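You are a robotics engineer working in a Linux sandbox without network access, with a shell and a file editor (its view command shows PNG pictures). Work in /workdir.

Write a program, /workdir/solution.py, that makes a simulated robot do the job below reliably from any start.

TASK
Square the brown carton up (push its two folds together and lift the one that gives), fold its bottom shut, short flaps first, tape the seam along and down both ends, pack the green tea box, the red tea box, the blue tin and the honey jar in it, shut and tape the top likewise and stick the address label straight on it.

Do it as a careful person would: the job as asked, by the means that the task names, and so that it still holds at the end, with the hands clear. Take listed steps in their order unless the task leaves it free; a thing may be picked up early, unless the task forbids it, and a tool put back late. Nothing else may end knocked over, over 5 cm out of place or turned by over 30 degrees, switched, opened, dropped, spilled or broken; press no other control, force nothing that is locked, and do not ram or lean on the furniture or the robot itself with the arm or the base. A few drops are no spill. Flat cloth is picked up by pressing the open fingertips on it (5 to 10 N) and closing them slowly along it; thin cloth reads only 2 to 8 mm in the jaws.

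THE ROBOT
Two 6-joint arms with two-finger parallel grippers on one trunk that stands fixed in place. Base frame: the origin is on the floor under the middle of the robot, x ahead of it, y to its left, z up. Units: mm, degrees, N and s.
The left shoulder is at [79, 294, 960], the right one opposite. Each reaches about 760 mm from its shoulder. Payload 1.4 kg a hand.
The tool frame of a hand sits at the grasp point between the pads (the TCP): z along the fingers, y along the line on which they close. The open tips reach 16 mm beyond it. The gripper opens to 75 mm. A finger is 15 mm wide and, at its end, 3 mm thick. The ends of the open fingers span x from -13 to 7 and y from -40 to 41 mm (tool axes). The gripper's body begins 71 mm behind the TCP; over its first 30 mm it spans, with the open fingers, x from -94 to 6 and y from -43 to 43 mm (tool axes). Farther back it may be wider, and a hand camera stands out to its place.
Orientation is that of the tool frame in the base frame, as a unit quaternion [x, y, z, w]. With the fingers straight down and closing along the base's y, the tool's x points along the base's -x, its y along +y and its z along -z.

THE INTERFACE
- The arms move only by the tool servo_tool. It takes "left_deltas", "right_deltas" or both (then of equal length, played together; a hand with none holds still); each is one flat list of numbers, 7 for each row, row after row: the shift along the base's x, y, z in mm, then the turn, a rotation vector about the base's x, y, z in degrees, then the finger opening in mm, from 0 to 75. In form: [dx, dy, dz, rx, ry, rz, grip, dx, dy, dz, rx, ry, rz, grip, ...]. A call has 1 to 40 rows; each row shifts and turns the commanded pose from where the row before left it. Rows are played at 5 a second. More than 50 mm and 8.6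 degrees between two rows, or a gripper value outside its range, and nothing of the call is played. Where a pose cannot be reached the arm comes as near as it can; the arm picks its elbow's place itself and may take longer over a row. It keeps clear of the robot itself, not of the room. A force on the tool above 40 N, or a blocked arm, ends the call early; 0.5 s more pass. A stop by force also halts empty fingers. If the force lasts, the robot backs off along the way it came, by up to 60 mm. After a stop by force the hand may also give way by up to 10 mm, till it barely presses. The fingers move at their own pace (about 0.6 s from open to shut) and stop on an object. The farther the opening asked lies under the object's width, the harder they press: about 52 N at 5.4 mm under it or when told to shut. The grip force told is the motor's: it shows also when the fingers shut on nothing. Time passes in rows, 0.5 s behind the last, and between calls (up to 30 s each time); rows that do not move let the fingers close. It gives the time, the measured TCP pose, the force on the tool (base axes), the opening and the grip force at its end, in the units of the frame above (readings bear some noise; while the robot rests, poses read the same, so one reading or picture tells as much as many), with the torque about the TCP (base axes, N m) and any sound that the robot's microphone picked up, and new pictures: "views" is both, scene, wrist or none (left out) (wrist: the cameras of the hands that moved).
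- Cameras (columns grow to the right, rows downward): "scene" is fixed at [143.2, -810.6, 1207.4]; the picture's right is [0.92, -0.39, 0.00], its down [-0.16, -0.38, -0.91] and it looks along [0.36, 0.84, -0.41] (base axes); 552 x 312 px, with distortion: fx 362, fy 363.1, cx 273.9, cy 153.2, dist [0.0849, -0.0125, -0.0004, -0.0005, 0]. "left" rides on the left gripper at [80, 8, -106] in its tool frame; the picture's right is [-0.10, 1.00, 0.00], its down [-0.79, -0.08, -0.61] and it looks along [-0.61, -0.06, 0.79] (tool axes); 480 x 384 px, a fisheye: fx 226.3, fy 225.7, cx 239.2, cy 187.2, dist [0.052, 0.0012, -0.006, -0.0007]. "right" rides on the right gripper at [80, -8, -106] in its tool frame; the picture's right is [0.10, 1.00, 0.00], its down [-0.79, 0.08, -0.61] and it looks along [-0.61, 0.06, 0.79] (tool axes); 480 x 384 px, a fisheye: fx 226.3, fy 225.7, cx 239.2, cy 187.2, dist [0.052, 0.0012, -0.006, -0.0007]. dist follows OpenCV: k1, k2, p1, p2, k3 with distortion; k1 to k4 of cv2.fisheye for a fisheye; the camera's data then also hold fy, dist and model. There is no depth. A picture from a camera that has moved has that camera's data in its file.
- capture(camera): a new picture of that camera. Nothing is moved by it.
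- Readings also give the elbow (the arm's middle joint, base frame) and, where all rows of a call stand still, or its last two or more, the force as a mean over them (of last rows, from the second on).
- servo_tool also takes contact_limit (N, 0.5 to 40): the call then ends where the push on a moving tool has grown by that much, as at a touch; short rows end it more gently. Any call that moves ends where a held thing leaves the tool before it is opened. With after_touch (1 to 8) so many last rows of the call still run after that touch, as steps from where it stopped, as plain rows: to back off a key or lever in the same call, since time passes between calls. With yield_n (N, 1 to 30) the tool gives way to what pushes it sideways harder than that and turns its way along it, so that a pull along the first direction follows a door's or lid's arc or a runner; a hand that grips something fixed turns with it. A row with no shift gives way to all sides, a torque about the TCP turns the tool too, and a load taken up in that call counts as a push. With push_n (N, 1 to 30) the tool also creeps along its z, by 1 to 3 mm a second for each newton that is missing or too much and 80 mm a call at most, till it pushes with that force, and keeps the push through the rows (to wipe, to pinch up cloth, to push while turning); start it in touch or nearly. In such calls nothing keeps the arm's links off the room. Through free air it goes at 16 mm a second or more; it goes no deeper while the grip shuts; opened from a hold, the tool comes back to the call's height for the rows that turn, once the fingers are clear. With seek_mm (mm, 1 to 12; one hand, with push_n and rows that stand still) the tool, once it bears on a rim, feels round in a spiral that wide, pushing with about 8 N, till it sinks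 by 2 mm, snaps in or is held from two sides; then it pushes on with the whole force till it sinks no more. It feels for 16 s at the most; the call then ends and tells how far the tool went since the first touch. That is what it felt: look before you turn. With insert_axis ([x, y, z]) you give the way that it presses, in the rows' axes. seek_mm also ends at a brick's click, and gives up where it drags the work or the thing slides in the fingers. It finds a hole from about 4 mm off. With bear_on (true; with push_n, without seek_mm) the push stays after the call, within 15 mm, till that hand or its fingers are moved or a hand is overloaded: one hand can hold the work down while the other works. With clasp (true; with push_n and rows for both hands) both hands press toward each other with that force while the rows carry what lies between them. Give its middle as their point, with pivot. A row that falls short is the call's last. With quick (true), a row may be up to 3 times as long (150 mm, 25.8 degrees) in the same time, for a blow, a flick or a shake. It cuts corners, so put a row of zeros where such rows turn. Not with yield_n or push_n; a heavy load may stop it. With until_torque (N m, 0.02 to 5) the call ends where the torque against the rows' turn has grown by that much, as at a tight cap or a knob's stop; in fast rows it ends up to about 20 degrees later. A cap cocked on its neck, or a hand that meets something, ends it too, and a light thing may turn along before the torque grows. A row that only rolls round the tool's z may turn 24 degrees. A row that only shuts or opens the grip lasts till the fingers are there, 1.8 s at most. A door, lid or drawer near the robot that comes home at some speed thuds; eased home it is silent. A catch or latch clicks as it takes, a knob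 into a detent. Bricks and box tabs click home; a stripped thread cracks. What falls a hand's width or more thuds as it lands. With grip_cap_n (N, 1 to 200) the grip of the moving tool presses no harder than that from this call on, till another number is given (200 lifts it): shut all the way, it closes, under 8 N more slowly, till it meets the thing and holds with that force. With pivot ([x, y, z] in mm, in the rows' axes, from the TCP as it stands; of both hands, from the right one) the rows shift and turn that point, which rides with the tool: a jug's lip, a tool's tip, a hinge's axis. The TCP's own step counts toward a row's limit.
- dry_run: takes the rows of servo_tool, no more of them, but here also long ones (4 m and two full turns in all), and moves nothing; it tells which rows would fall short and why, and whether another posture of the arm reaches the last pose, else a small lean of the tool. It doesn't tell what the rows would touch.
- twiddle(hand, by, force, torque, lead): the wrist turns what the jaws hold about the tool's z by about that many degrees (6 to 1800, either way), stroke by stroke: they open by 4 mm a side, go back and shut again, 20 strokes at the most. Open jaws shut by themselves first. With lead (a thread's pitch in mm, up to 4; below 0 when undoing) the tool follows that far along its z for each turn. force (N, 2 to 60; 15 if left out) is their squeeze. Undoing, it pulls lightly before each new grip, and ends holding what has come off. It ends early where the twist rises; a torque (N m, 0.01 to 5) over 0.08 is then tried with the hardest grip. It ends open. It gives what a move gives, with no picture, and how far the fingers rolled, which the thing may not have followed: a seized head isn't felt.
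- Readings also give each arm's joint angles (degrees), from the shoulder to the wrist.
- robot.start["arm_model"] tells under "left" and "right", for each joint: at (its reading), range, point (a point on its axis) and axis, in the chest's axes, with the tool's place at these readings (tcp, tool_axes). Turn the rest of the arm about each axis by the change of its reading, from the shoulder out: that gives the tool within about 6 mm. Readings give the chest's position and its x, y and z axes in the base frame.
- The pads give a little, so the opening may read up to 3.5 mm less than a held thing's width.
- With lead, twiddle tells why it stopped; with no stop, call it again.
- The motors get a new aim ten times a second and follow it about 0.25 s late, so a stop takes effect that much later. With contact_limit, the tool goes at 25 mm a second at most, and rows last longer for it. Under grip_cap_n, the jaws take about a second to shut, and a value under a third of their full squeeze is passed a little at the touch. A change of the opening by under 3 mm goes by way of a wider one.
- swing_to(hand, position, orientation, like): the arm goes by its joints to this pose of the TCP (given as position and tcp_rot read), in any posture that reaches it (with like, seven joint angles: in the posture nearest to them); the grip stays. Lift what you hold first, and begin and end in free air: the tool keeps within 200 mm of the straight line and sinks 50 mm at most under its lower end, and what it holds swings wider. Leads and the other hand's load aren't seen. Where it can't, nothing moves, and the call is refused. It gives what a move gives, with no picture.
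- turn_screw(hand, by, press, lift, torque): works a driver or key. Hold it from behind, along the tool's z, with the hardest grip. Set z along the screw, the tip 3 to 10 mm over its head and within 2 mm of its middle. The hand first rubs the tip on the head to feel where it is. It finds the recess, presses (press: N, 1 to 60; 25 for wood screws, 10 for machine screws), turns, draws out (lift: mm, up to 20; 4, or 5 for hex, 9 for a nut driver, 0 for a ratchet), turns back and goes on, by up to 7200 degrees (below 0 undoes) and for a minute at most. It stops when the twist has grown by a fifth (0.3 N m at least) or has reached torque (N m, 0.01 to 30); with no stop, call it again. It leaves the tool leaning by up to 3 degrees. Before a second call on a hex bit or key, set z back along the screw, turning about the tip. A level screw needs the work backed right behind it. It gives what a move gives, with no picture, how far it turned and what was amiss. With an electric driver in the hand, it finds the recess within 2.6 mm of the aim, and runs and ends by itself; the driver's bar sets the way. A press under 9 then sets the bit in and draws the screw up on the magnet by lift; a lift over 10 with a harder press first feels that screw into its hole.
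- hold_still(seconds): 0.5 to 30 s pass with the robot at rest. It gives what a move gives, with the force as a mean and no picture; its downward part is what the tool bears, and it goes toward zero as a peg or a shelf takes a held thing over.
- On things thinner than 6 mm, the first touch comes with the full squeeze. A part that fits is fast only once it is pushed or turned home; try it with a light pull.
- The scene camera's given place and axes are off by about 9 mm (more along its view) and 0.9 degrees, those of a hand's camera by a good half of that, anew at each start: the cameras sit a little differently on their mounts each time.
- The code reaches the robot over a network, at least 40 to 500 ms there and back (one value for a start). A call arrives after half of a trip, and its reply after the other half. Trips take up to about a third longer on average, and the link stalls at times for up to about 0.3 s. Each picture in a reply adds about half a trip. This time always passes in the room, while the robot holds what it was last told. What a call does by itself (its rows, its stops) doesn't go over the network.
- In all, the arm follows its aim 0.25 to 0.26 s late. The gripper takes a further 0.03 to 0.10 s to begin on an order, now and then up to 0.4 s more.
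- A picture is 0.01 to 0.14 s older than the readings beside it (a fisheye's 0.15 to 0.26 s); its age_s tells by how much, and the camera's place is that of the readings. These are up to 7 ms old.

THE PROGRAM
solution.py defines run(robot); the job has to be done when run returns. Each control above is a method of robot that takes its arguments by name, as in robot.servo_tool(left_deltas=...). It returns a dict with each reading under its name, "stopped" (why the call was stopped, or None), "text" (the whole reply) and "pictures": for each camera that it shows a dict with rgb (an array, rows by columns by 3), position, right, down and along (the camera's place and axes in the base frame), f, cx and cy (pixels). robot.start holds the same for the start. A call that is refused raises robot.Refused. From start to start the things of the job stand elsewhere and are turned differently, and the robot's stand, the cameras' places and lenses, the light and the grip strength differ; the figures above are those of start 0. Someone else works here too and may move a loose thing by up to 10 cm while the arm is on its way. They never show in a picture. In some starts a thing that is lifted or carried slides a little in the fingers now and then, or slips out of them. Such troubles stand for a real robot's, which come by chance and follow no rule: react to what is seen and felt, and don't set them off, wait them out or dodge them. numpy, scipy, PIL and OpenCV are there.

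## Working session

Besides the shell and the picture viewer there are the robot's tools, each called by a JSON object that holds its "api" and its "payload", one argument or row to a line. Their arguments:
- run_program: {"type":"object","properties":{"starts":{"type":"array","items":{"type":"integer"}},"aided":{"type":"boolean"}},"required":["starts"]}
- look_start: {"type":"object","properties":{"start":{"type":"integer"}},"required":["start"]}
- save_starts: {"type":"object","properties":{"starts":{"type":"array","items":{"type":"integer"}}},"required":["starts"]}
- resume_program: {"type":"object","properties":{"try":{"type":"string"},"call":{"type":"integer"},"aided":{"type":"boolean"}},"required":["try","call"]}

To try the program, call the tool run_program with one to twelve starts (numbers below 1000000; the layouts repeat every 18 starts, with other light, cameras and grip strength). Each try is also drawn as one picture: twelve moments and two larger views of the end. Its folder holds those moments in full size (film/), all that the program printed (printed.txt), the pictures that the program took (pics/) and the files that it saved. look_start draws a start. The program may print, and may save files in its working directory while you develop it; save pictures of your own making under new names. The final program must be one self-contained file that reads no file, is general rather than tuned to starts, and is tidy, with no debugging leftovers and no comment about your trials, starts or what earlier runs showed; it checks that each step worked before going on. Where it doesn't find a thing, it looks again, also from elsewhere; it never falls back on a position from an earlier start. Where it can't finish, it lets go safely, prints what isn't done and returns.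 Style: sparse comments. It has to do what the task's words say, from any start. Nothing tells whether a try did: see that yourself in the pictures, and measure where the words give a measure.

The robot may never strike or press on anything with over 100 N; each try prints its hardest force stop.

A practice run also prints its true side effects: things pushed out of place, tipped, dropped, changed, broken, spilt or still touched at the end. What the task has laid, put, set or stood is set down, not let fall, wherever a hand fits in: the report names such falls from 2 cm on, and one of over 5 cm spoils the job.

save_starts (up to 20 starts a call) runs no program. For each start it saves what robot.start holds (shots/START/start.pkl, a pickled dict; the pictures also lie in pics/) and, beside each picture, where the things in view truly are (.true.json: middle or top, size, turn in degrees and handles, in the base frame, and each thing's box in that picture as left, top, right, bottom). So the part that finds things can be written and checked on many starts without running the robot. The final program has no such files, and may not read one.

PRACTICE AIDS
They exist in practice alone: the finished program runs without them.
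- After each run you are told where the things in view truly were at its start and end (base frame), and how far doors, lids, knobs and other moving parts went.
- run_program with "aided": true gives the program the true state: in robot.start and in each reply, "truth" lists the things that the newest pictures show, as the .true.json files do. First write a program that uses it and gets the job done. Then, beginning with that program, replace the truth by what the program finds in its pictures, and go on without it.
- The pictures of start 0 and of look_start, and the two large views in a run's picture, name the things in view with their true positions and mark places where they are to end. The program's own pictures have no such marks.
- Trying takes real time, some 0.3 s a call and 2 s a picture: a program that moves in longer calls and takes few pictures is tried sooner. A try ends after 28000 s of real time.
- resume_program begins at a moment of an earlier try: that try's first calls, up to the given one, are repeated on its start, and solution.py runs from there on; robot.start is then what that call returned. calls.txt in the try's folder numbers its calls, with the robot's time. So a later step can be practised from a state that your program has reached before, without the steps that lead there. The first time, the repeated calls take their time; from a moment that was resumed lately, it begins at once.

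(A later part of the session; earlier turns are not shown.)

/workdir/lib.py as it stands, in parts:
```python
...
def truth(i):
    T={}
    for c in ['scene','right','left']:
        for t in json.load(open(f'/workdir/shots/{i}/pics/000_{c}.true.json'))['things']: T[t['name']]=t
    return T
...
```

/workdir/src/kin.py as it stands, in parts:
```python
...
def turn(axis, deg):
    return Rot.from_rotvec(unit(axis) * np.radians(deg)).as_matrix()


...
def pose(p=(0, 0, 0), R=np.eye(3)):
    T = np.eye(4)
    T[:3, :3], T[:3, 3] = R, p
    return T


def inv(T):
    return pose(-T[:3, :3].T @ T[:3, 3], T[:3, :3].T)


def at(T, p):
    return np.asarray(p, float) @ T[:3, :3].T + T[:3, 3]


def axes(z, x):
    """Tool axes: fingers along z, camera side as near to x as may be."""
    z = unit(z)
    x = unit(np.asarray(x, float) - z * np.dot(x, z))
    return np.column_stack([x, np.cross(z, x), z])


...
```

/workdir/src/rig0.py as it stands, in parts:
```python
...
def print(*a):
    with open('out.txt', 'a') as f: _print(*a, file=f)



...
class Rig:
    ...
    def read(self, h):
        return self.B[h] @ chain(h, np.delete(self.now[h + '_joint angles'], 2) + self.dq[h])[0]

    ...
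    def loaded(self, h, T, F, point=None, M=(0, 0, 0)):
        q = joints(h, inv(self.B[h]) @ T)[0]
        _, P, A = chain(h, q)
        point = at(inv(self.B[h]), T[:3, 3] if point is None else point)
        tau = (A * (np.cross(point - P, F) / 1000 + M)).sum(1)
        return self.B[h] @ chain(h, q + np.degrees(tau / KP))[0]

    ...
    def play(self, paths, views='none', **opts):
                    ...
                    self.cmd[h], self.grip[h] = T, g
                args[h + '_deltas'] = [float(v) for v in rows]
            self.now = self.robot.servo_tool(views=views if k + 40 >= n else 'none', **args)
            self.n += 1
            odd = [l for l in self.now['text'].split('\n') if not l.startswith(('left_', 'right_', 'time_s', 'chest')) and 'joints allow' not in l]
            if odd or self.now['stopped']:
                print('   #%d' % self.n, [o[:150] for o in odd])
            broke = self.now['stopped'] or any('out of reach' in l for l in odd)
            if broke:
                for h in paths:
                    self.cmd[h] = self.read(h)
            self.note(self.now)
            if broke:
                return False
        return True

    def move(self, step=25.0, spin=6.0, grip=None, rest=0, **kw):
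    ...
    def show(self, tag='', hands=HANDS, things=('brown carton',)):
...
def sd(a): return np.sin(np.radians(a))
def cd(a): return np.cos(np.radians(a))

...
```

```bash
cd /workdir && ./last; ./pv 3 1 '0[3-9]*'
```

```text
runs/020_start0 04:06:36
#19 t29 | l [ 305 -166 754] e[-0 2 0] F[0 0 6] o0 | r [ 388 -379 772] e[2 1 3] F[ 0 -0 2] o75 | ton [432, -120, 742] y-77.0 t0 lw2
    tips [  24.4 -124.8    3. ] [269.4 -97.8  -0. ]
#20 t32 0 | l [ 305 -166 754] e[-0 2 0] F[-2 1 7] o0 | r [ 381 -365 774] e[ 10 -19 -5] F[ 6 -6 -1] o75 | ton [432, -120, 742] y-77.0 t0 lw2
    tips [  24.4 -124.8    3. ] [ 253.  -102.4    0.3]
#21 t33 3 | l [ 305 -165 754] e[-0 2 0] F[-0 1 8] o0 | r [ 381 -365 776] e[ 10 -19 -11] F[ 1 -4 -2] o75 | ton [432, -120, 742] y-77.0 t0 lw2.3
    tips [  24.  -124.8    2.9] [ 252.6 -101.9    2.2]
#22 t34 6 | l [ 305 -165 754] e[-0 3 0] F[-1 1 8] o0 | r [ 381 -364 783] e[ 10 -19 -11] F[ 2 -5 -3] o75 | ton [432, -119, 742] y-77.0 t0 lw5.1
    tips [  24.5 -124.8    3. ] [ 252.9 -102.2    9.7]
#23 t35 9 | l [ 305 -165 754] e[-0 3 0] F[-0 2 7] o0 | r [ 380 -363 790] e[ 9 -18 -12] F[ 0 -3 -1] o75 | ton [432, -119, 742] y-77.0 t0 lw7.8
    tips [  24.1 -124.9    2.8] [ 251.6 -102.2   16.4]
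#24 t36 12 | l [ 305 -165 754] e[-0 3 0] F[-2 1 7] o0 | r [ 381 -362 798] e[ 10 -19 -12] F[-2 -1 -2] o75 | ton [432, -119, 742] y-77.0 t0 lw10.8
    tips [  24.1 -124.9    2.8] [ 250.6 -101.6   24.4]
#25 t37 15 | l [ 305 -164 754] e[-0 3 0] F[-2 1 8] o0 | r [ 381 -360 806] e[ 10 -19 -11] F[ 2 -4 -2] o75 | ton [432, -119, 742] y-77.0 t0 lw13.8 rb1.1
    tips [  23.8 -124.9    2.7] [ 249.  -101.4   32.8]
#26 t38 18 | l [ 305 -164 754] e[-0 4 -0] F[-1 -0 8] o0 | r [ 380 -357 812] e[ 10 -18 -13] F[ 4 -3 -2] o75 | ton [432, -118, 742] y-77.0 t0 lw16.2 rb1.4
    tips [  24.4 -125.1    2.6] [ 247.4 -101.4   39. ]
#27 t39 21 | l [ 305 -164 754] e[-0 4 -0] F[-1 1 8] o0 | r [ 380 -355 819] e[ 10 -18 -13] F[ 2 -4 -2] o75 | ton [432, -118, 742] y-77.0 t0 lw19 rb1.6
    tips [  24.4 -125.1    2.6] [ 245.2 -101.6   45.9]
#28 t40 | l [ 305 -164 754] e[-0 4 0] F[-1 1 9] o0 | r [ 380 -355 819] e[ 10 -18 -13] F[ 0 -4 -2] o75 lw19 rb1.6
```

View /workdir/v/a.png

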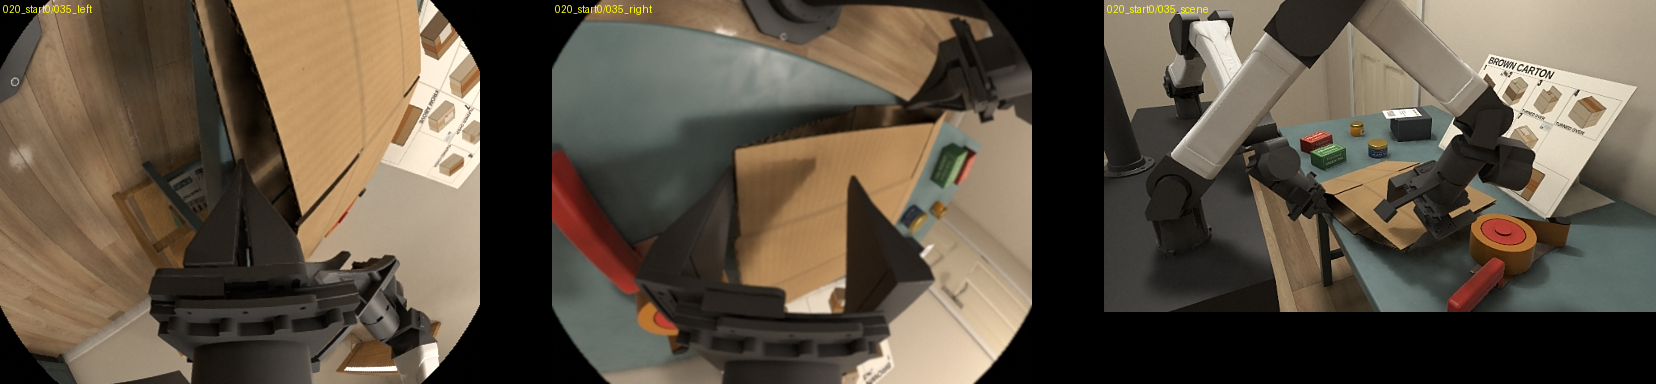

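```bash
cd /workdir && cp exp/e1.py exp/e1_lift.py; cat > exp/e1.py <<'EOF'

def run(robot):
    g = Rig(robot, 0, (20, 28))
    def frame():
        c = g.truth['brown carton']
        return pose([c['centre'][0], c['centre'][1], 740], turn(Z, c['yaw']))   # x = u (right), y = v (away)
    C = frame()
    def P(p, R, tip): return C @ pose(p, R) @ pose(-np.array(tip, float))
    tl = [-3, 0, 16]
    RR = axes([-sd(28), 0, -cd(28)], -Y); tr = [-3, -39, 16]
    def tp(): print('    tips', at(inv(frame()), at(g.read('left'), tl)), at(inv(frame()), at(g.read('right'), tr)))
    g.move(right=P([256, -100, 30], RR, tr), step=5); g.show()
    g.move(right=P([270, -100, 15], RR, tr), step=5); g.show()
    g.move(right=g.cmd['right'], rest=15); g.show()
    RL = axes([sd(15), 0, -cd(15)], -Y)
    g.move(left=[pose(C[:3,:3]@[0,-25,20])@g.cmd['left'], pose(C[:3,:3]@[0,-25,90])@g.cmd['left'], P([-130,0,90], RL, tl), P([-122,0,-3], RL, tl)], views='scene'); g.show()
    a0 = int(g.truth['left wall']['now'])
    RR = axes([-sd(10), 0, -cd(10)], -Y); tr = [-3, 0, 16]
    g.move(right=[P([270, -100, 100], RR, [-3,-39,16])]); g.move(right=P([272, -30, 100], RR, tr), grip=0)
    g.move(right=P([272, -30, max(0,150*sd(a0)-12)], RR, tr)); g.show(); tp()
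    for a in range(a0, 100, 8):
        T = P([114+150*cd(a), -30, 150*sd(a)-6], RR, tr)
        g.move(right=g.loaded('right', T, C[:3,:3]@[-8*cd(a/2),0,-8*sd(a/2)], at(T,tr)), left=g.loaded('left', P([-114,0,0], RL, tl), C[:3,:3]@[4,0,-5]), step=5); g.show(a); tp()
    g.move(left=g.cmd['left'], right=g.cmd['right'], views='both'); g.show()
EOF
./mk exp/e1.py; python fake.py 0 20 28
```

```text
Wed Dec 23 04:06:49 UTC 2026
```

{"api": "resume_program", "payload": {
  "try": "runs/020_start0",
  "call": 28,
  "aided": true
}}

```text
start 0: the program ran to its end; ended at 82 s after 21 calls; force stops 0; side effects: parcel left bottom is still touched; picture: runs/021_start0/film.png
truly, at the start (base frame, mm): brown carton middle [430.0, -130.0, 742.0], turned -79.0 degrees; green tea box middle [384.0, 87.0, 760.0], turned -159.0 degrees; brown carton inside top [386.0, -139.0, 818.0], turned -79.0 degrees; red tea box middle [380.0, 195.0, 760.0], turned -153.0 degrees; blue tin middle [530.0, 77.0, 760.0], turned -5.0 degrees; honey jar middle [532.0, 250.0, 760.0], turned 75.0 degrees; address label middle [664.0, 185.0, 815.0], turned -104.0 degrees; brown carton left bottom flap middle [340.0, -112.0, 748.0], turned to 0.0 degrees (shut 90.0, open 0.0); brown carton front bottom flap middle [342.0, -147.0, 742.0], turned to 0.0 degrees (shut 90.0, open 0.0); brown carton left wall middle [423.0, -96.0, 748.0], turned to 2.0 degrees (shut 90.0, open 0.0); brown carton back bottom flap middle [371.0, -294.0, 751.0], turned to 0.0 degrees (shut 90.0, open 0.0); brown carton left top flap middle [506.0, -80.0, 748.0], turned to 0.0 degrees (shut 90.0, open 0.0); label feeder middle [689.0, 179.0, 777.0], turned -104.0 degrees; brown carton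 right bottom flap middle [381.0, -328.0, 744.0], turned to -0.0 degrees (shut 90.0, open 0.0); brown carton back wall middle [458.0, -277.0, 751.0], turned to 178.0 degrees (shut 90.0, open 0.0); brown carton front top flap middle [517.0, -113.0, 742.0], turned to 0.0 degrees (shut 90.0, open 0.0)
truly, at the end (base frame, mm): green tea box middle [384.0, 87.0, 760.0], turned -159.0 degrees; brown carton inside top [491.0, -48.0, 818.0], turned -99.0 degrees; red tea box middle [380.0, 195.0, 760.0], turned -153.0 degrees; blue tin middle [533.0, 85.0, 760.0], turned 3.0 degrees; honey jar middle [532.0, 250.0, 760.0], turned 75.0 degrees; address label middle [664.0, 185.0, 815.0], turned -104.0 degrees; brown carton front bottom flap middle [448.0, -41.0, 742.0], turned to -0.0 degrees (shut 90.0, open 0.0); brown carton left bottom flap middle [457.0, -7.0, 748.0], turned to 0.4 degrees (shut 90.0, open 0.0); brown carton back bottom flap middle [424.0, -189.0, 751.0], turned to -0.8 degrees (shut 90.0, open 0.0); brown carton right bottom flap middle [422.0, -224.0, 745.0], turned to 0.9 degrees (shut 90.0, open 0.0); brown carton left wall middle [541.0, -21.0, 748.0], turned to 2.0 degrees (shut 90.0, open 0.0); brown carton back wall middle [511.0, -203.0, 751.0], turned to 178.0 degrees (shut 90.0, open 0.0); brown carton right wall middle [506.0, -238.0, 744.0], turned to 2.0 degrees (shut 90.0, open 0.0); brown carton left top flap middle [625.0, -34.0, 748.0], turned to 0.0 degrees (shut 90.0, open 0.0); brown carton back top flap middle [599.0, -218.0, 751.0], turned to 0.0 degrees (shut 90.0, open 0.0); red tape gun middle [523.0, -434.0, 769.0], turned 20.0 degrees
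truly, parts that move: brown carton left bottom flap turns from 90 (shut) to 0 (open) degrees: 0 at the start, 0 to 0.4 on the way, 0.4 at the end; brown carton front bottom flap turns from 90 (shut) to 0 (open) degrees: 0 at the start, -0.6 to 0 on the way, -0 at the end; brown carton left wall turns from 90 (shut) to 0 (open) degrees: 2 at the start, 2 to 19 on the way, 2 at the end; brown carton back bottom flap turns from 90 (shut) to 0 (open) degrees: 0 at the start, -0.9 to 0 on the way, -0.8 at the end; brown carton left top flap turns from 90 (shut) to 0 (open) degrees: 0 at the start, 0 to 0 on the way, 0 at the end; brown carton right bottom flap turns from 90 (shut) to 0 (open) degrees: -0 at the start, -0 to 1.6 on the way, 0.9 at the end; brown carton back wall turns from 90 (shut) to 0 (open) degrees: 178 at the start, 161 to 178 on the way, 178 at the end; brown carton front top flap turns from 90 (shut) to 0 (open) degrees: 0 at the start, 0 to 0 on the way, 0 at the end
```

```bash
cd /workdir && ./last; ./pv 3 1 '0[4-9]*'
```

```text
runs/021_start0 04:08:46
#29 t43 | l [ 305 -164 754] e[-0 4 0] F[-1 1 6] o0 | r [ 384 -365 804] e[ 1 -0 1] F[-2 1 1] o75 lw3.8 rb1.2
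#30 t45 | l [ 305 -164 754] e[-0 4 -0] F[-0 0 7] o0 | r [ 385 -377 789] e[-1 2 2] F[-1 2 -0] o75 lw3.8 rb1.2
#31 t49 | l [ 305 -164 754] e[-0 4 -0] F[-1 1 7] o0 | r [ 385 -376 790] e[-1 2 2] F[-1 -0 0] o75 lw3.8 rb1.2
   #32 ["left hand out of reach, approached as far as the arm can: row 1 (row 1: the arm would meet the robot's body; short by 16.0 mm and 0.0 degrees)"]
#32 t50 | l [ 305 -164 754] e[0 0 0] F[0 0 8] o0 | r [ 385 -376 790] e[-1 2 2] F[-1 1 1] o75 lw3.8 rb1.2
#35 t54 | l [ 305 -164 754] e[0 0 0] F[0 0 6] o0 | r [ 462 -392 771] e[ 1 1 15] F[-4 1 6] o0 lw3.8 rb1.2
    tips [  24.4 -125.1    2.6] [271.1 -28.9  15.5]
#36 t62 3 | l [398 -37 749] e[ -9 -22 0] F[-3 -4 7] o0 | r [ 441 -346 762] e[ 1 -3 2] F[-2 1 1] o0 lw2 rb1
    tips [-77.3 -13.4  -4.2] [218.5 -40.8   6.7]
#37 t64 11 | l [398 -37 749] e[ -8 -22 0] F[-2 -3 6] o0 | r [ 438 -343 777] e[-2 -2 -3] F[ 2 -1 -2] o0 lw2 rb1
    tips [-77.5 -13.2  -4.3] [215.3 -43.1  21.7]
#38 t65 19 | l [398 -37 749] e[ -9 -22 0] F[-2 -4 7] o0 | r [ 438 -338 795] e[-1 -1 -4] F[ 0 -0 -2] o0 lw2 rb1
    tips [-77.3 -13.4  -4.2] [210.5 -41.9  39.9]
#39 t67 27 | l [398 -37 749] e[ -9 -22 0] F[-3 -4 8] o0 | r [ 438 -331 814] e[-0 -1 -4] F[-1 0 -1] o0 lw2 rb1
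    tips [-77.3 -13.4  -4.2] [203.8 -39.8  58.3]
#40 t68 35 | l [398 -37 749] e[ -9 -22 0] F[-4 -4 7] o0 | r [ 438 -322 832] e[ 1 -1 -2] F[ 2 -1 -0] o0 lw2 rb1
    tips [-77.3 -13.4  -4.2] [194.9 -37.8  76.8]
#41 t70 43 | l [398 -37 749] e[ -9 -22 0] F[-4 -4 8] o0 | r [ 438 -312 848] e[ 2 -2 -1] F[ 4 -2 -0] o0 lw2 rb1
    tips [-77.3 -13.4  -4.2] [185.1 -36.   92.3]
#42 t71 51 | l [398 -37 749] e[ -9 -22 0] F[-2 -4 7] o0 | r [ 434 -298 860] e[ 1 -2 -2] F[-3 -0 -1] o0 lw2 rb1
    tips [-77.3 -13.4  -4.2] [171.3 -36.4 105. ]
#43 t73 59 | l [398 -37 749] e[ -9 -22 0] F[-3 -5 7] o0 | r [ 433 -284 872] e[ 2 -2 -1] F[ 5 -1 -0] o0 lw2 rb1
    tips [-77.3 -13.4  -4.2] [157.3 -34.6 117.1]
#44 t74 67 | l [398 -37 749] e[ -9 -22 0] F[-3 -4 6] o0 | r [ 430 -268 881] e[ 2 -2 -1] F[ 0 -1 -2] o0 lw2
    tips [-77.3 -13.4  -4.2] [140.8 -33.5 125.2]
#45 t76 75 | l [398 -37 749] e[ -9 -22 0] F[-3 -4 7] o0 | r [ 426 -251 887] e[ 1 -1 -1] F[ 6 -1 0] o0 lw2
    tips [-77.3 -13.4  -4.2] [123.3 -33.6 131.2]
#46 t77 83 | l [398 -38 750] e[ -8 -22 1] F[-3 -6 7] o0 | r [ 423 -234 888] e[ 1 -2 -2] F[ 6 0 -0] o0 lw2
    tips [-76.9 -13.   -3.7] [106.4 -32.4 132.9]
#47 t79 91 | l [398 -38 750] e[ -8 -22 1] F[-3 -4 7] o0 | r [ 419 -215 890] e[ 0 -1 -0] F[ 2 -1 -1] o0 lw2
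    tips [-76.9 -13.   -3.7] [ 87.2 -32.  134.3]
#48 t80 99 | l [398 -38 750] e[ -8 -22 1] F[-2 -4 7] o0 | r [ 416 -196 887] e[ 1 -1 -0] F[-1 -0 -1] o0 lw2
    tips [-76.9 -13.   -3.7] [ 68.7 -31.  131.3]
#49 t81 | l [398 -38 750] e[ -8 -22 1] F[-2 -4 7] o0 | r [ 416 -196 887] e[ 1 -1 -0] F[ 1 0 -0] o0 lw2
```

View /workdir/v/a.png

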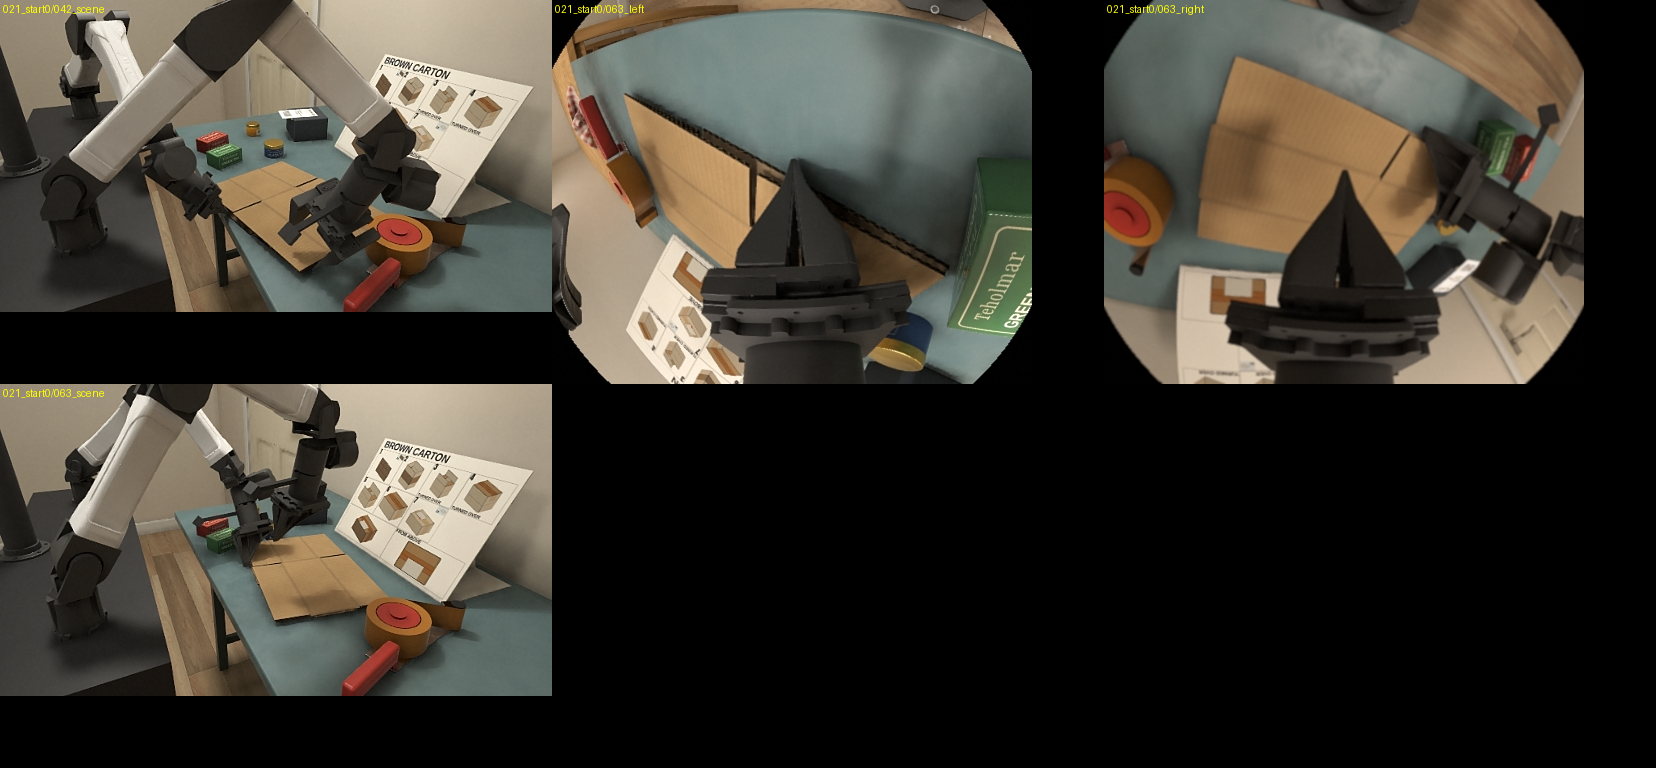

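```bash
cd /workdir && python - <<'EOF'
s=open('src/rig0.py').read()
s=s.replace("            if broke:\n                return False","            if broke:\n                if 'contact_limit' not in opts: raise RuntimeError('broke')\n                return False")
open('src/rig0.py','w').write(s)
EOF
cat > exp/e1.py <<'EOF'

def run(robot):
    g = Rig(robot, 0, (20, 28))
    def frame():
        c = g.truth['brown carton']
        return pose([c['centre'][0], c['centre'][1], 740], turn(Z, c['yaw']))   # x = u (right), y = v (away)
    C = frame()
    def P(p, R, tip): return C @ pose(p, R) @ pose(-np.array(tip, float))
    tl = [-3, 0, 16]
    RR = axes([-sd(28), 0, -cd(28)], -Y); tr = [-3, -39, 16]
    def arc(a, r=140): return P([115+r*cd(a), -48, r*sd(a)], RR, tr)
    g.move(right=arc(21), step=5); g.show('', ['right'])
    last = 21
    for top in (60, 90, 110):
        for a in range(last+5, top+1, 10):
            g.move(right=[arc(a-5), arc(a)], step=5); g.show(a, ['right'])
        g.move(right=arc(top), step=5, views='scene'); g.show('top'); print(g.truth['inside'], g.truth['left top flap']['centre'])
        last = top
        while last > 20:
            last -= 10
            g.move(right=arc(last), step=5, views='scene'); g.show(('back',last), ['right'])
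            if g.truth['left wall']['now'] > last + 6: break
    g.move(left=g.cmd['left'], right=g.cmd['right'], views='both'); g.show()
EOF
./mk exp/e1.py; python fake.py 0 20 28
```

```text
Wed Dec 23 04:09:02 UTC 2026
```

{"api": "resume_program", "payload": {
  "try": "runs/020_start0",
  "call": 28,
  "aided": true
}}

```text
start 0: the program ran to its end; ended at 122 s after 45 calls; force stops 0; side effects: parcel front bottom is still touched; picture: runs/022_start0/film.png
truly, at the start (base frame, mm): brown carton middle [430.0, -130.0, 742.0], turned -79.0 degrees; green tea box middle [384.0, 87.0, 760.0], turned -159.0 degrees; brown carton inside top [386.0, -139.0, 818.0], turned -79.0 degrees; red tea box middle [380.0, 195.0, 760.0], turned -153.0 degrees; blue tin middle [530.0, 77.0, 760.0], turned -5.0 degrees; honey jar middle [532.0, 250.0, 760.0], turned 75.0 degrees; address label middle [664.0, 185.0, 815.0], turned -104.0 degrees; brown carton left bottom flap middle [340.0, -112.0, 748.0], turned to 0.0 degrees (shut 90.0, open 0.0); brown carton front bottom flap middle [342.0, -147.0, 742.0], turned to 0.0 degrees (shut 90.0, open 0.0); brown carton left wall middle [423.0, -96.0, 748.0], turned to 2.0 degrees (shut 90.0, open 0.0); brown carton back bottom flap middle [371.0, -294.0, 751.0], turned to 0.0 degrees (shut 90.0, open 0.0); brown carton left top flap middle [506.0, -80.0, 748.0], turned to 0.0 degrees (shut 90.0, open 0.0); label feeder middle [689.0, 179.0, 777.0], turned -104.0 degrees; brown carton right bottom flap middle [381.0, -328.0, 744.0], turned to -0.0 degrees (shut 90.0, open 0.0); brown carton back wall middle [458.0, -277.0, 751.0], turned to 178.0 degrees (shut 90.0, open 0.0); brown carton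 front top flap middle [517.0, -113.0, 742.0], turned to 0.0 degrees (shut 90.0, open 0.0)
truly, at the end (base frame, mm): green tea box middle [384.0, 87.0, 760.0], turned -159.0 degrees; brown carton inside top [387.0, -119.0, 819.0], turned -71.0 degrees; red tea box middle [380.0, 195.0, 760.0], turned -153.0 degrees; blue tin middle [530.0, 77.0, 760.0], turned -5.0 degrees; honey jar middle [532.0, 250.0, 760.0], turned 75.0 degrees; address label middle [664.0, 185.0, 815.0], turned -104.0 degrees; brown carton front bottom flap middle [345.0, -133.0, 742.0], turned to -0.1 degrees (shut 90.0, open 0.0); brown carton left bottom flap middle [338.0, -99.0, 749.0], turned to 0.1 degrees (shut 90.0, open 0.0); brown carton right bottom flap middle [410.0, -306.0, 746.0], turned to 1.1 degrees (shut 90.0, open 0.0); brown carton back bottom flap middle [395.0, -275.0, 753.0], turned to -1.1 degrees (shut 90.0, open 0.0); brown carton right wall middle [490.0, -279.0, 745.0], turned to 2.6 degrees (shut 90.0, open 0.0); brown carton back wall middle [479.0, -245.0, 752.0], turned to 177.4 degrees (shut 90.0, open 0.0); brown carton left wall middle [418.0, -71.0, 749.0], turned to 2.6 degrees (shut 90.0, open 0.0); red tape gun middle [523.0, -436.0, 769.0], turned 20.0 degrees; brown carton back top flap middle [562.0, -216.0, 752.0], turned to 0.0 degrees (shut 90.0, open 0.0); brown carton left top flap middle [498.0, -43.0, 749.0], turned to -0.0 degrees (shut 90.0, open 0.0)
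truly, parts that move: brown carton left bottom flap turns from 90 (shut) to 0 (open) degrees: 0 at the start, 0 to 0.1 on the way, 0.1 at the end; brown carton front bottom flap turns from 90 (shut) to 0 (open) degrees: 0 at the start, -0.6 to 0 on the way, -0.1 at the end; brown carton left wall turns from 90 (shut) to 0 (open) degrees: 2 at the start, 2 to 19 on the way, 2.6 at the end; brown carton back bottom flap turns from 90 (shut) to 0 (open) degrees: 0 at the start, -1.2 to 0 on the way, -1.1 at the end; brown carton left top flap turns from 90 (shut) to 0 (open) degrees: 0 at the start, 0 to 0 on the way, -0 at the end; brown carton right bottom flap turns from 90 (shut) to 0 (open) degrees: -0 at the start, -0 to 1.6 on the way, 1.1 at the end; brown carton back wall turns from 90 (shut) to 0 (open) degrees: 178 at the start, 161 to 178 on the way, 177.4 at the end; brown carton front top flap turns from 90 (shut) to 0 (open) degrees: 0 at the start, 0 to 0 on the way, 0 at the end
```

```bash
cd /workdir && ./last; ./pv 3 .8 '0[4-9]*scene'
```

```text
runs/022_start0 04:11:28
#29 t44 | r [ 431 -344 824] e[-1 -1 1] F[-2 1 -1] o75 bb-1.2 lw2.6 rb1.2
#30 t45 26 | r [ 429 -339 830] e[-1 -1 -4] F[ 2 -1 -1] o75 bb-1.2 lw2.6 rb1.2
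#31 t47 36 | r [ 427 -328 851] e[-0 -2 -3] F[-1 -1 -0] o75 bb-1.2 lw2.6 rb1.2
#32 t49 46 | r [ 424 -313 870] e[-0 -3 -3] F[ 2 -0 0] o75 bb-1.2 lw2.6 rb1.2
#33 t51 56 | r [ 419 -294 886] e[-0 -3 -3] F[ 2 -0 -0] o75 bb-1.2 lw2.6 rb1.2
#34 t52 top | l [ 307 -163 753] e[ 1 5 -1] F[-1 -0 7] o0 | r [ 417 -286 892] e[-1 -2 -2] F[ 3 -1 1] o75 bb-1.2 lw2.6 rb1.2
{'name': 'brown carton inside', 'top': [387.0, -118.0, 819.0], 'size': [208.0, 138.0], 'yaw': -71.0, 'n': 34} [498.0, -43.0, 749.0]
#35 t54 ('back', 50) | r [ 420 -303 881] e[-2 0 1] F[-2 0 0] o75 bb-1.2 lw2.6 rb1.2
#36 t56 ('back', 40) | r [ 425 -318 864] e[-1 1 2] F[-5 2 0] o75 bb-1.2 lw2.6 rb1.2
#37 t58 ('back', 30) | r [ 428 -331 844] e[-1 2 2] F[-2 1 0] o75 bb-1.2 lw2.6 rb1.2
#38 t59 ('back', 20) | r [ 431 -343 822] e[-1 0 2] F[-4 2 0] o75 bb-1.2 lw2.6 rb1.2
#39 t61 25 | r [ 430 -341 830] e[-0 -2 -2] F[ 2 0 -1] o75 bb-1.2 lw2.6 rb1.2
#40 t63 35 | r [ 427 -329 850] e[-1 -2 -3] F[ 4 -2 -0] o75 bb-1.2 lw2.6 rb1.2
#41 t65 45 | r [ 425 -315 868] e[ 0 -3 -4] F[ 2 0 -0] o75 bb-1.2 lw2.6 rb1.2
#42 t67 55 | r [ 420 -296 884] e[-0 -3 -3] F[-2 -0 -0] o75 bb-1.2 lw2.6 rb1.2
#43 t69 65 | r [ 416 -275 897] e[ 1 -2 -2] F[ 4 -1 0] o75 bb-1.2 lw2.6 rb1.2
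#44 t71 75 | r [ 410 -253 906] e[ 0 -2 -2] F[ 5 -2 0] o75 bb-1.2 lw2.6 rb1.2
#45 t72 85 | r [ 405 -230 910] e[ 0 -3 -2] F[ 4 -1 0] o75 bb-1.2 lw2.6 rb1.2
#46 t74 top | l [ 307 -162 753] e[ 1 5 -1] F[-0 -0 7] o0 | r [ 402 -218 911] e[-0 -3 -1] F[ 1 -0 -1] o75 bb-1.2 lw2.6 rb1.2
{'name': 'brown carton inside', 'top': [387.0, -118.0, 819.0], 'size': [208.0, 138.0], 'yaw': -71.0, 'n': 46} [498.0, -43.0, 749.0]
#47 t76 ('back', 80) | r [ 407 -239 911] e[-1 -0 0] F[-2 -1 -1] o75 bb-1.2 lw2.6 rb1.2
#48 t77 ('back', 70) | r [ 411 -261 905] e[-2 1 1] F[-1 0 1] o75 bb-1.2 lw2.6 rb1.2
#49 t79 ('back', 60) | r [ 417 -283 896] e[-0 1 2] F[-2 1 0] o75 bb-1.2 lw2.6 rb1.2
#50 t81 ('back', 50) | r [ 421 -302 881] e[-1 1 2] F[-3 1 0] o75 bb-1.2 lw2.6 rb1.2
#51 t83 ('back', 40) | r [ 425 -318 865] e[-1 2 2] F[0 1 1] o75 bb-1.2 lw2.6 rb1.2
#52 t85 ('back', 30) | r [ 428 -332 845] e[-1 1 2] F[-6 2 0] o75 bb-1.2 lw2.6 rb1.2
#53 t86 ('back', 20) | r [ 431 -343 823] e[-0 1 3] F[-2 2 0] o75 bb-1.2 lw2.6 rb1.2
#54 t88 25 | r [ 432 -339 829] e[ 1 -0 -2] F[ 1 -0 -0] o75 bb-1.2 lw2.6 rb1.2
#55 t90 35 | r [ 428 -329 851] e[ 0 -2 -2] F[ 1 -1 -0] o75 bb-1.2 lw2.6 rb1.2
#56 t92 45 | r [ 425 -314 868] e[ 0 -2 -3] F[ 0 -1 -1] o75 bb-1.2 lw2.6 rb1.2
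#57 t94 55 | r [ 421 -297 884] e[ 1 -3 -3] F[ 2 -1 -0] o75 bb-1.2 lw2.6 rb1.2
#58 t96 65 | r [ 415 -276 897] e[-0 -3 -2] F[ 2 -0 0] o75 bb-1.1 lw2.6 rb1.2
#59 t98 75 | r [ 411 -253 906] e[ 1 -3 -2] F[-1 -0 -1] o75 bb-1.1 lw2.6 rb1.2
#60 t100 85 | r [ 405 -230 910] e[-0 -3 -2] F[4 0 0] o75 bb-1.1 lw2.6 rb1.1
#61 t101 95 | r [ 400 -205 910] e[ 0 -2 -2] F[ 2 -0 1] o75 bb-1.1 lw2.6 rb1.1
#62 t103 105 | r [ 394 -183 907] e[ 0 -3 -1] F[1 0 0] o75 bb-1.1 lw2.6 rb1.1
#63 t105 top | l [ 307 -162 753] e[ 1 5 -1] F[0 0 8] o0 | r [ 391 -171 902] e[ 0 -2 -2] F[ 2 -1 0] o75 bb-1.1 lw2.6 rb1.1
{'name': 'brown carton inside', 'top': [387.0, -118.0, 819.0], 'size': [208.0, 138.0], 'yaw': -71.0, 'n': 63} [498.0, -43.0, 749.0]
#64 t106 ('back', 100) | r [ 397 -192 911] e[ 0 -1 1] F[-2 -1 -0] o75 bb-1.1 lw2.6 rb1.1
#65 t108 ('back', 90) | r [ 401 -215 914] e[-1 0 1] F[-1 1 -1] o75 bb-1.1 lw2.6 rb1.1
#66 t110 ('back', 80) | r [ 408 -239 912] e[0 0 1] F[-2 1 0] o75 bb-1.1 lw2.6 rb1.1
#67 t112 ('back', 70) | r [ 413 -261 905] e[0 1 1] F[-2 1 -1] o75 bb-1.1 lw2.6 rb1.1
#68 t114 ('back', 60) | r [ 418 -282 895] e[-0 2 2] F[-2 0 0] o75 bb-1.1 lw2.6 rb1.1
#69 t116 ('back', 50) | r [ 422 -302 881] e[0 1 2] F[-2 2 0] o75 bb-1.1 lw2.6 rb1.1
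#70 t117 ('back', 40) | r [ 425 -319 865] e[-1 1 3] F[-3 1 0] o75 bb-1.1 lw2.6 rb1.1
#71 t119 ('back', 30) | r [ 429 -333 845] e[-1 0 3] F[-5 2 1] o75 bb-1.1 lw2.6 rb1.1
#72 t121 ('back', 20) | r [ 433 -343 824] e[1 1 4] F[-2 0 1] o75 bb-1.1 lw2.6 rb1.1
#73 t122 | l [ 307 -162 753] e[ 2 5 -1] F[ 1 -0 7] o0 | r [ 433 -343 824] e[1 1 4] F[-0 1 -0] o75 bb-1.1 lw2.6 rb1.1
```

View /workdir/v/a.png

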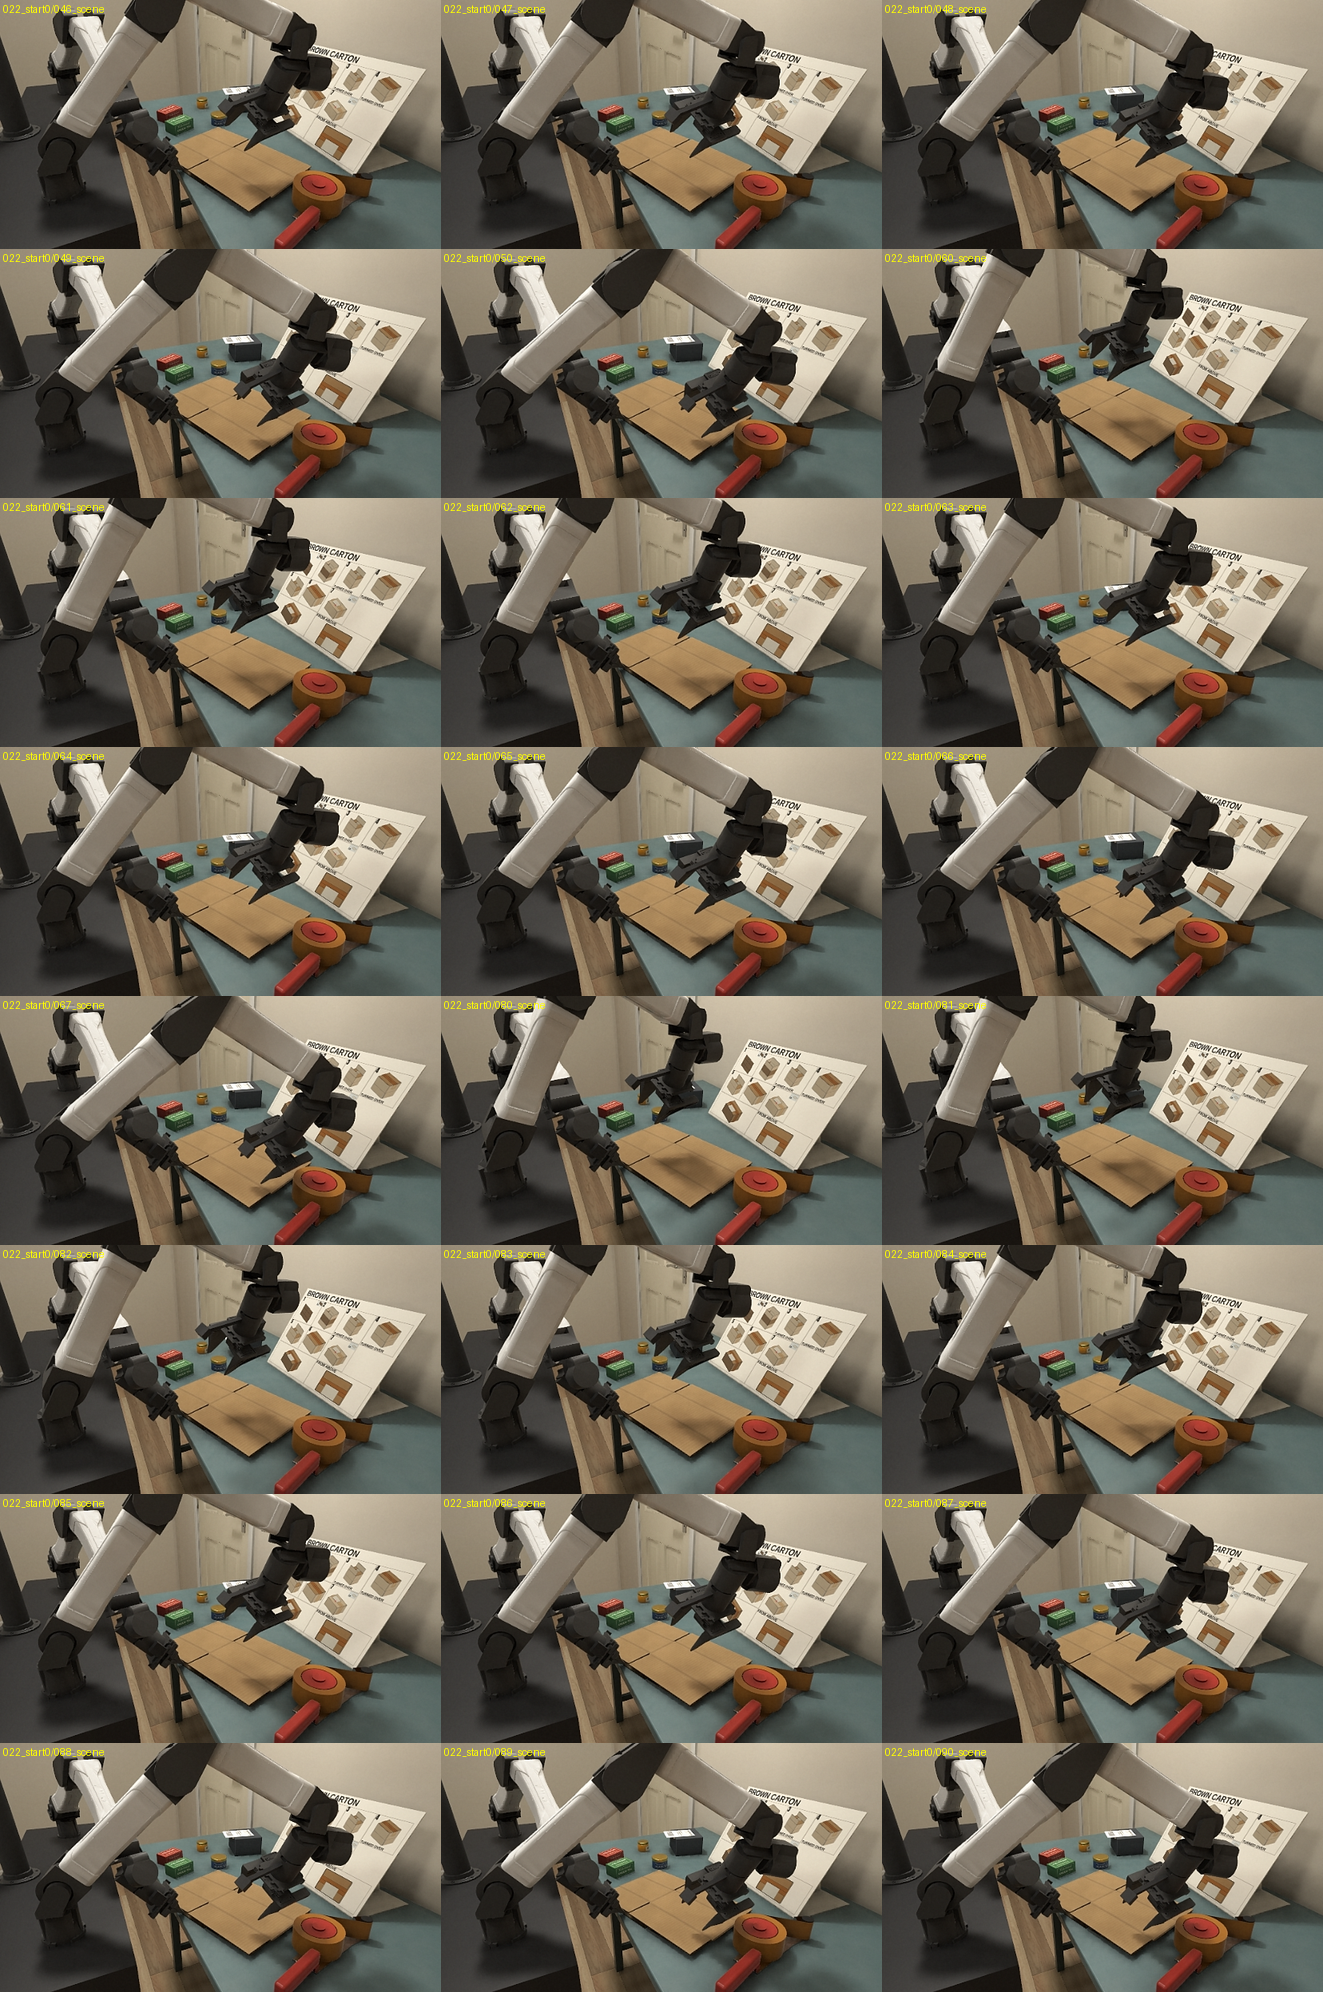

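```bash
cd /workdir && cat > exp/e1.py <<'EOF'

def run(robot):
    g = Rig(robot, 0, (20, 28))
    def frame():
        c = g.truth['inside']
        return pose([c['top'][0], c['top'][1], 740], turn(Z, c['yaw'])) @ pose([0,45,0])
    C = frame()
    def P(p, R, tip): return C @ pose(p, R) @ pose(-np.array(tip, float))
    tl = [-3, 0, 16]
    RR = axes([-sd(28), 0, -cd(28)], -Y); tr = [-3, -39, 16]
    def tp(): print('    tips', at(inv(frame()), at(g.read('left'), tl)), at(inv(frame()), at(g.read('right'), tr)), g.truth['inside']['yaw'])
    def arc(a, F=1):
        T = P([110+140*cd(a)+4*sd(a), -100, 3+140*sd(a)-4*cd(a)], RR, tr)
        return g.loaded('right', T, F*(C[:3,:3]@[-2.5*sd(a)-3*cd(a),0,2.5*cd(a)-3*sd(a)*max(0,cd(a))]), at(T,tr))
    last = 20
    for top in (60, 90, 120):
        for a in range(last+10, top+1, 10):
            g.move(right=[arc(a-5), arc(a)], step=5); g.show(a, ['right'])
            if g.truth['left wall']['now'] < a - 20: return
        tp()
        last = top
        while last > 20:
            last -= 10
            g.move(right=arc(last, .4), step=5); g.show(('back',last), ['right'])
            if g.truth['left wall']['now'] > last + 6: break
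    g.move(left=g.cmd['left'], right=g.cmd['right'], views='both'); g.show()
EOF
./mk exp/e1.py; python fake.py 0 20 28
```

```text
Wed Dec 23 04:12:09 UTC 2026
```

{"api": "resume_program", "payload": {
  "try": "runs/020_start0",
  "call": 28,
  "aided": true
}}

```text
start 0: the program ran to its end; ended at 114 s after 40 calls; force stops 0; side effects: parcel front bottom is still touched; picture: runs/023_start0/film.png
truly, at the start (base frame, mm): brown carton middle [430.0, -130.0, 742.0], turned -79.0 degrees; green tea box middle [384.0, 87.0, 760.0], turned -159.0 degrees; brown carton inside top [386.0, -139.0, 818.0], turned -79.0 degrees; red tea box middle [380.0, 195.0, 760.0], turned -153.0 degrees; blue tin middle [530.0, 77.0, 760.0], turned -5.0 degrees; honey jar middle [532.0, 250.0, 760.0], turned 75.0 degrees; address label middle [664.0, 185.0, 815.0], turned -104.0 degrees; brown carton left bottom flap middle [340.0, -112.0, 748.0], turned to 0.0 degrees (shut 90.0, open 0.0); brown carton front bottom flap middle [342.0, -147.0, 742.0], turned to 0.0 degrees (shut 90.0, open 0.0); brown carton left wall middle [423.0, -96.0, 748.0], turned to 2.0 degrees (shut 90.0, open 0.0); brown carton back bottom flap middle [371.0, -294.0, 751.0], turned to 0.0 degrees (shut 90.0, open 0.0); brown carton left top flap middle [506.0, -80.0, 748.0], turned to 0.0 degrees (shut 90.0, open 0.0); label feeder middle [689.0, 179.0, 777.0], turned -104.0 degrees; brown carton right bottom flap middle [381.0, -328.0, 744.0], turned to -0.0 degrees (shut 90.0, open 0.0); brown carton back wall middle [458.0, -277.0, 751.0], turned to 178.0 degrees (shut 90.0, open 0.0); brown carton front top flap middle [517.0, -113.0, 742.0], turned to 0.0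 degrees (shut 90.0, open 0.0)
truly, at the end (base frame, mm): brown carton middle [431.0, -114.0, 742.0], turned -76.0 degrees; green tea box middle [384.0, 87.0, 760.0], turned -159.0 degrees; brown carton inside top [388.0, -125.0, 819.0], turned -76.0 degrees; red tea box middle [380.0, 195.0, 760.0], turned -153.0 degrees; honey jar middle [532.0, 250.0, 760.0], turned 75.0 degrees; address label middle [664.0, 185.0, 815.0], turned -104.0 degrees; brown carton front bottom flap middle [345.0, -136.0, 742.0], turned to -0.0 degrees (shut 90.0, open 0.0); brown carton right bottom flap middle [385.0, -280.0, 807.0], turned to 1.4 degrees (shut 90.0, open 0.0); brown carton back bottom flap middle [364.0, -212.0, 874.0], turned to -0.5 degrees (shut 90.0, open 0.0); brown carton left bottom flap middle [331.0, -65.0, 809.0], turned to 0.1 degrees (shut 90.0, open 0.0); brown carton right wall middle [468.0, -260.0, 807.0], turned to 58.7 degrees (shut 90.0, open 0.0); brown carton back wall middle [450.0, -190.0, 874.0], turned to 121.3 degrees (shut 90.0, open 0.0); brown carton left wall middle [414.0, -44.0, 809.0], turned to 58.7 degrees (shut 90.0, open 0.0); brown carton right top flap middle [550.0, -240.0, 807.0], turned to -0.0 degrees (shut 90.0, open 0.0); brown carton back top flap middle [536.0, -168.0, 874.0], turned to 0.0 degrees (shut 90.0, open 0.0); brown carton front top flap middle [517.0, -93.0, 742.0], turned to 0.6 degrees (shut 90.0, open 0.0)
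truly, parts that move: brown carton left bottom flap turns from 90 (shut) to 0 (open) degrees: 0 at the start, 0 to 0.1 on the way, 0.1 at the end; brown carton front bottom flap turns from 90 (shut) to 0 (open) degrees: 0 at the start, -2.4 to 0 on the way, -0 at the end; brown carton left wall turns from 90 (shut) to 0 (open) degrees: 2 at the start, 2 to 116.9 on the way, 58.7 at the end; brown carton back bottom flap turns from 90 (shut) to 0 (open) degrees: 0 at the start, -0.6 to 0 on the way, -0.5 at the end; brown carton left top flap turns from 90 (shut) to 0 (open) degrees: 0 at the start, 0 to 0 on the way, 0 at the end; brown carton right bottom flap turns from 90 (shut) to 0 (open) degrees: -0 at the start, -0 to 5.2 on the way, 1.4 at the end; brown carton back wall turns from 90 (shut) to 0 (open) degrees: 178 at the start, 63.1 to 178 on the way, 121.3 at the end; brown carton front top flap turns from 90 (shut) to 0 (open) degrees: 0 at the start, 0 to 0.6 on the way, 0.6 at the end
```

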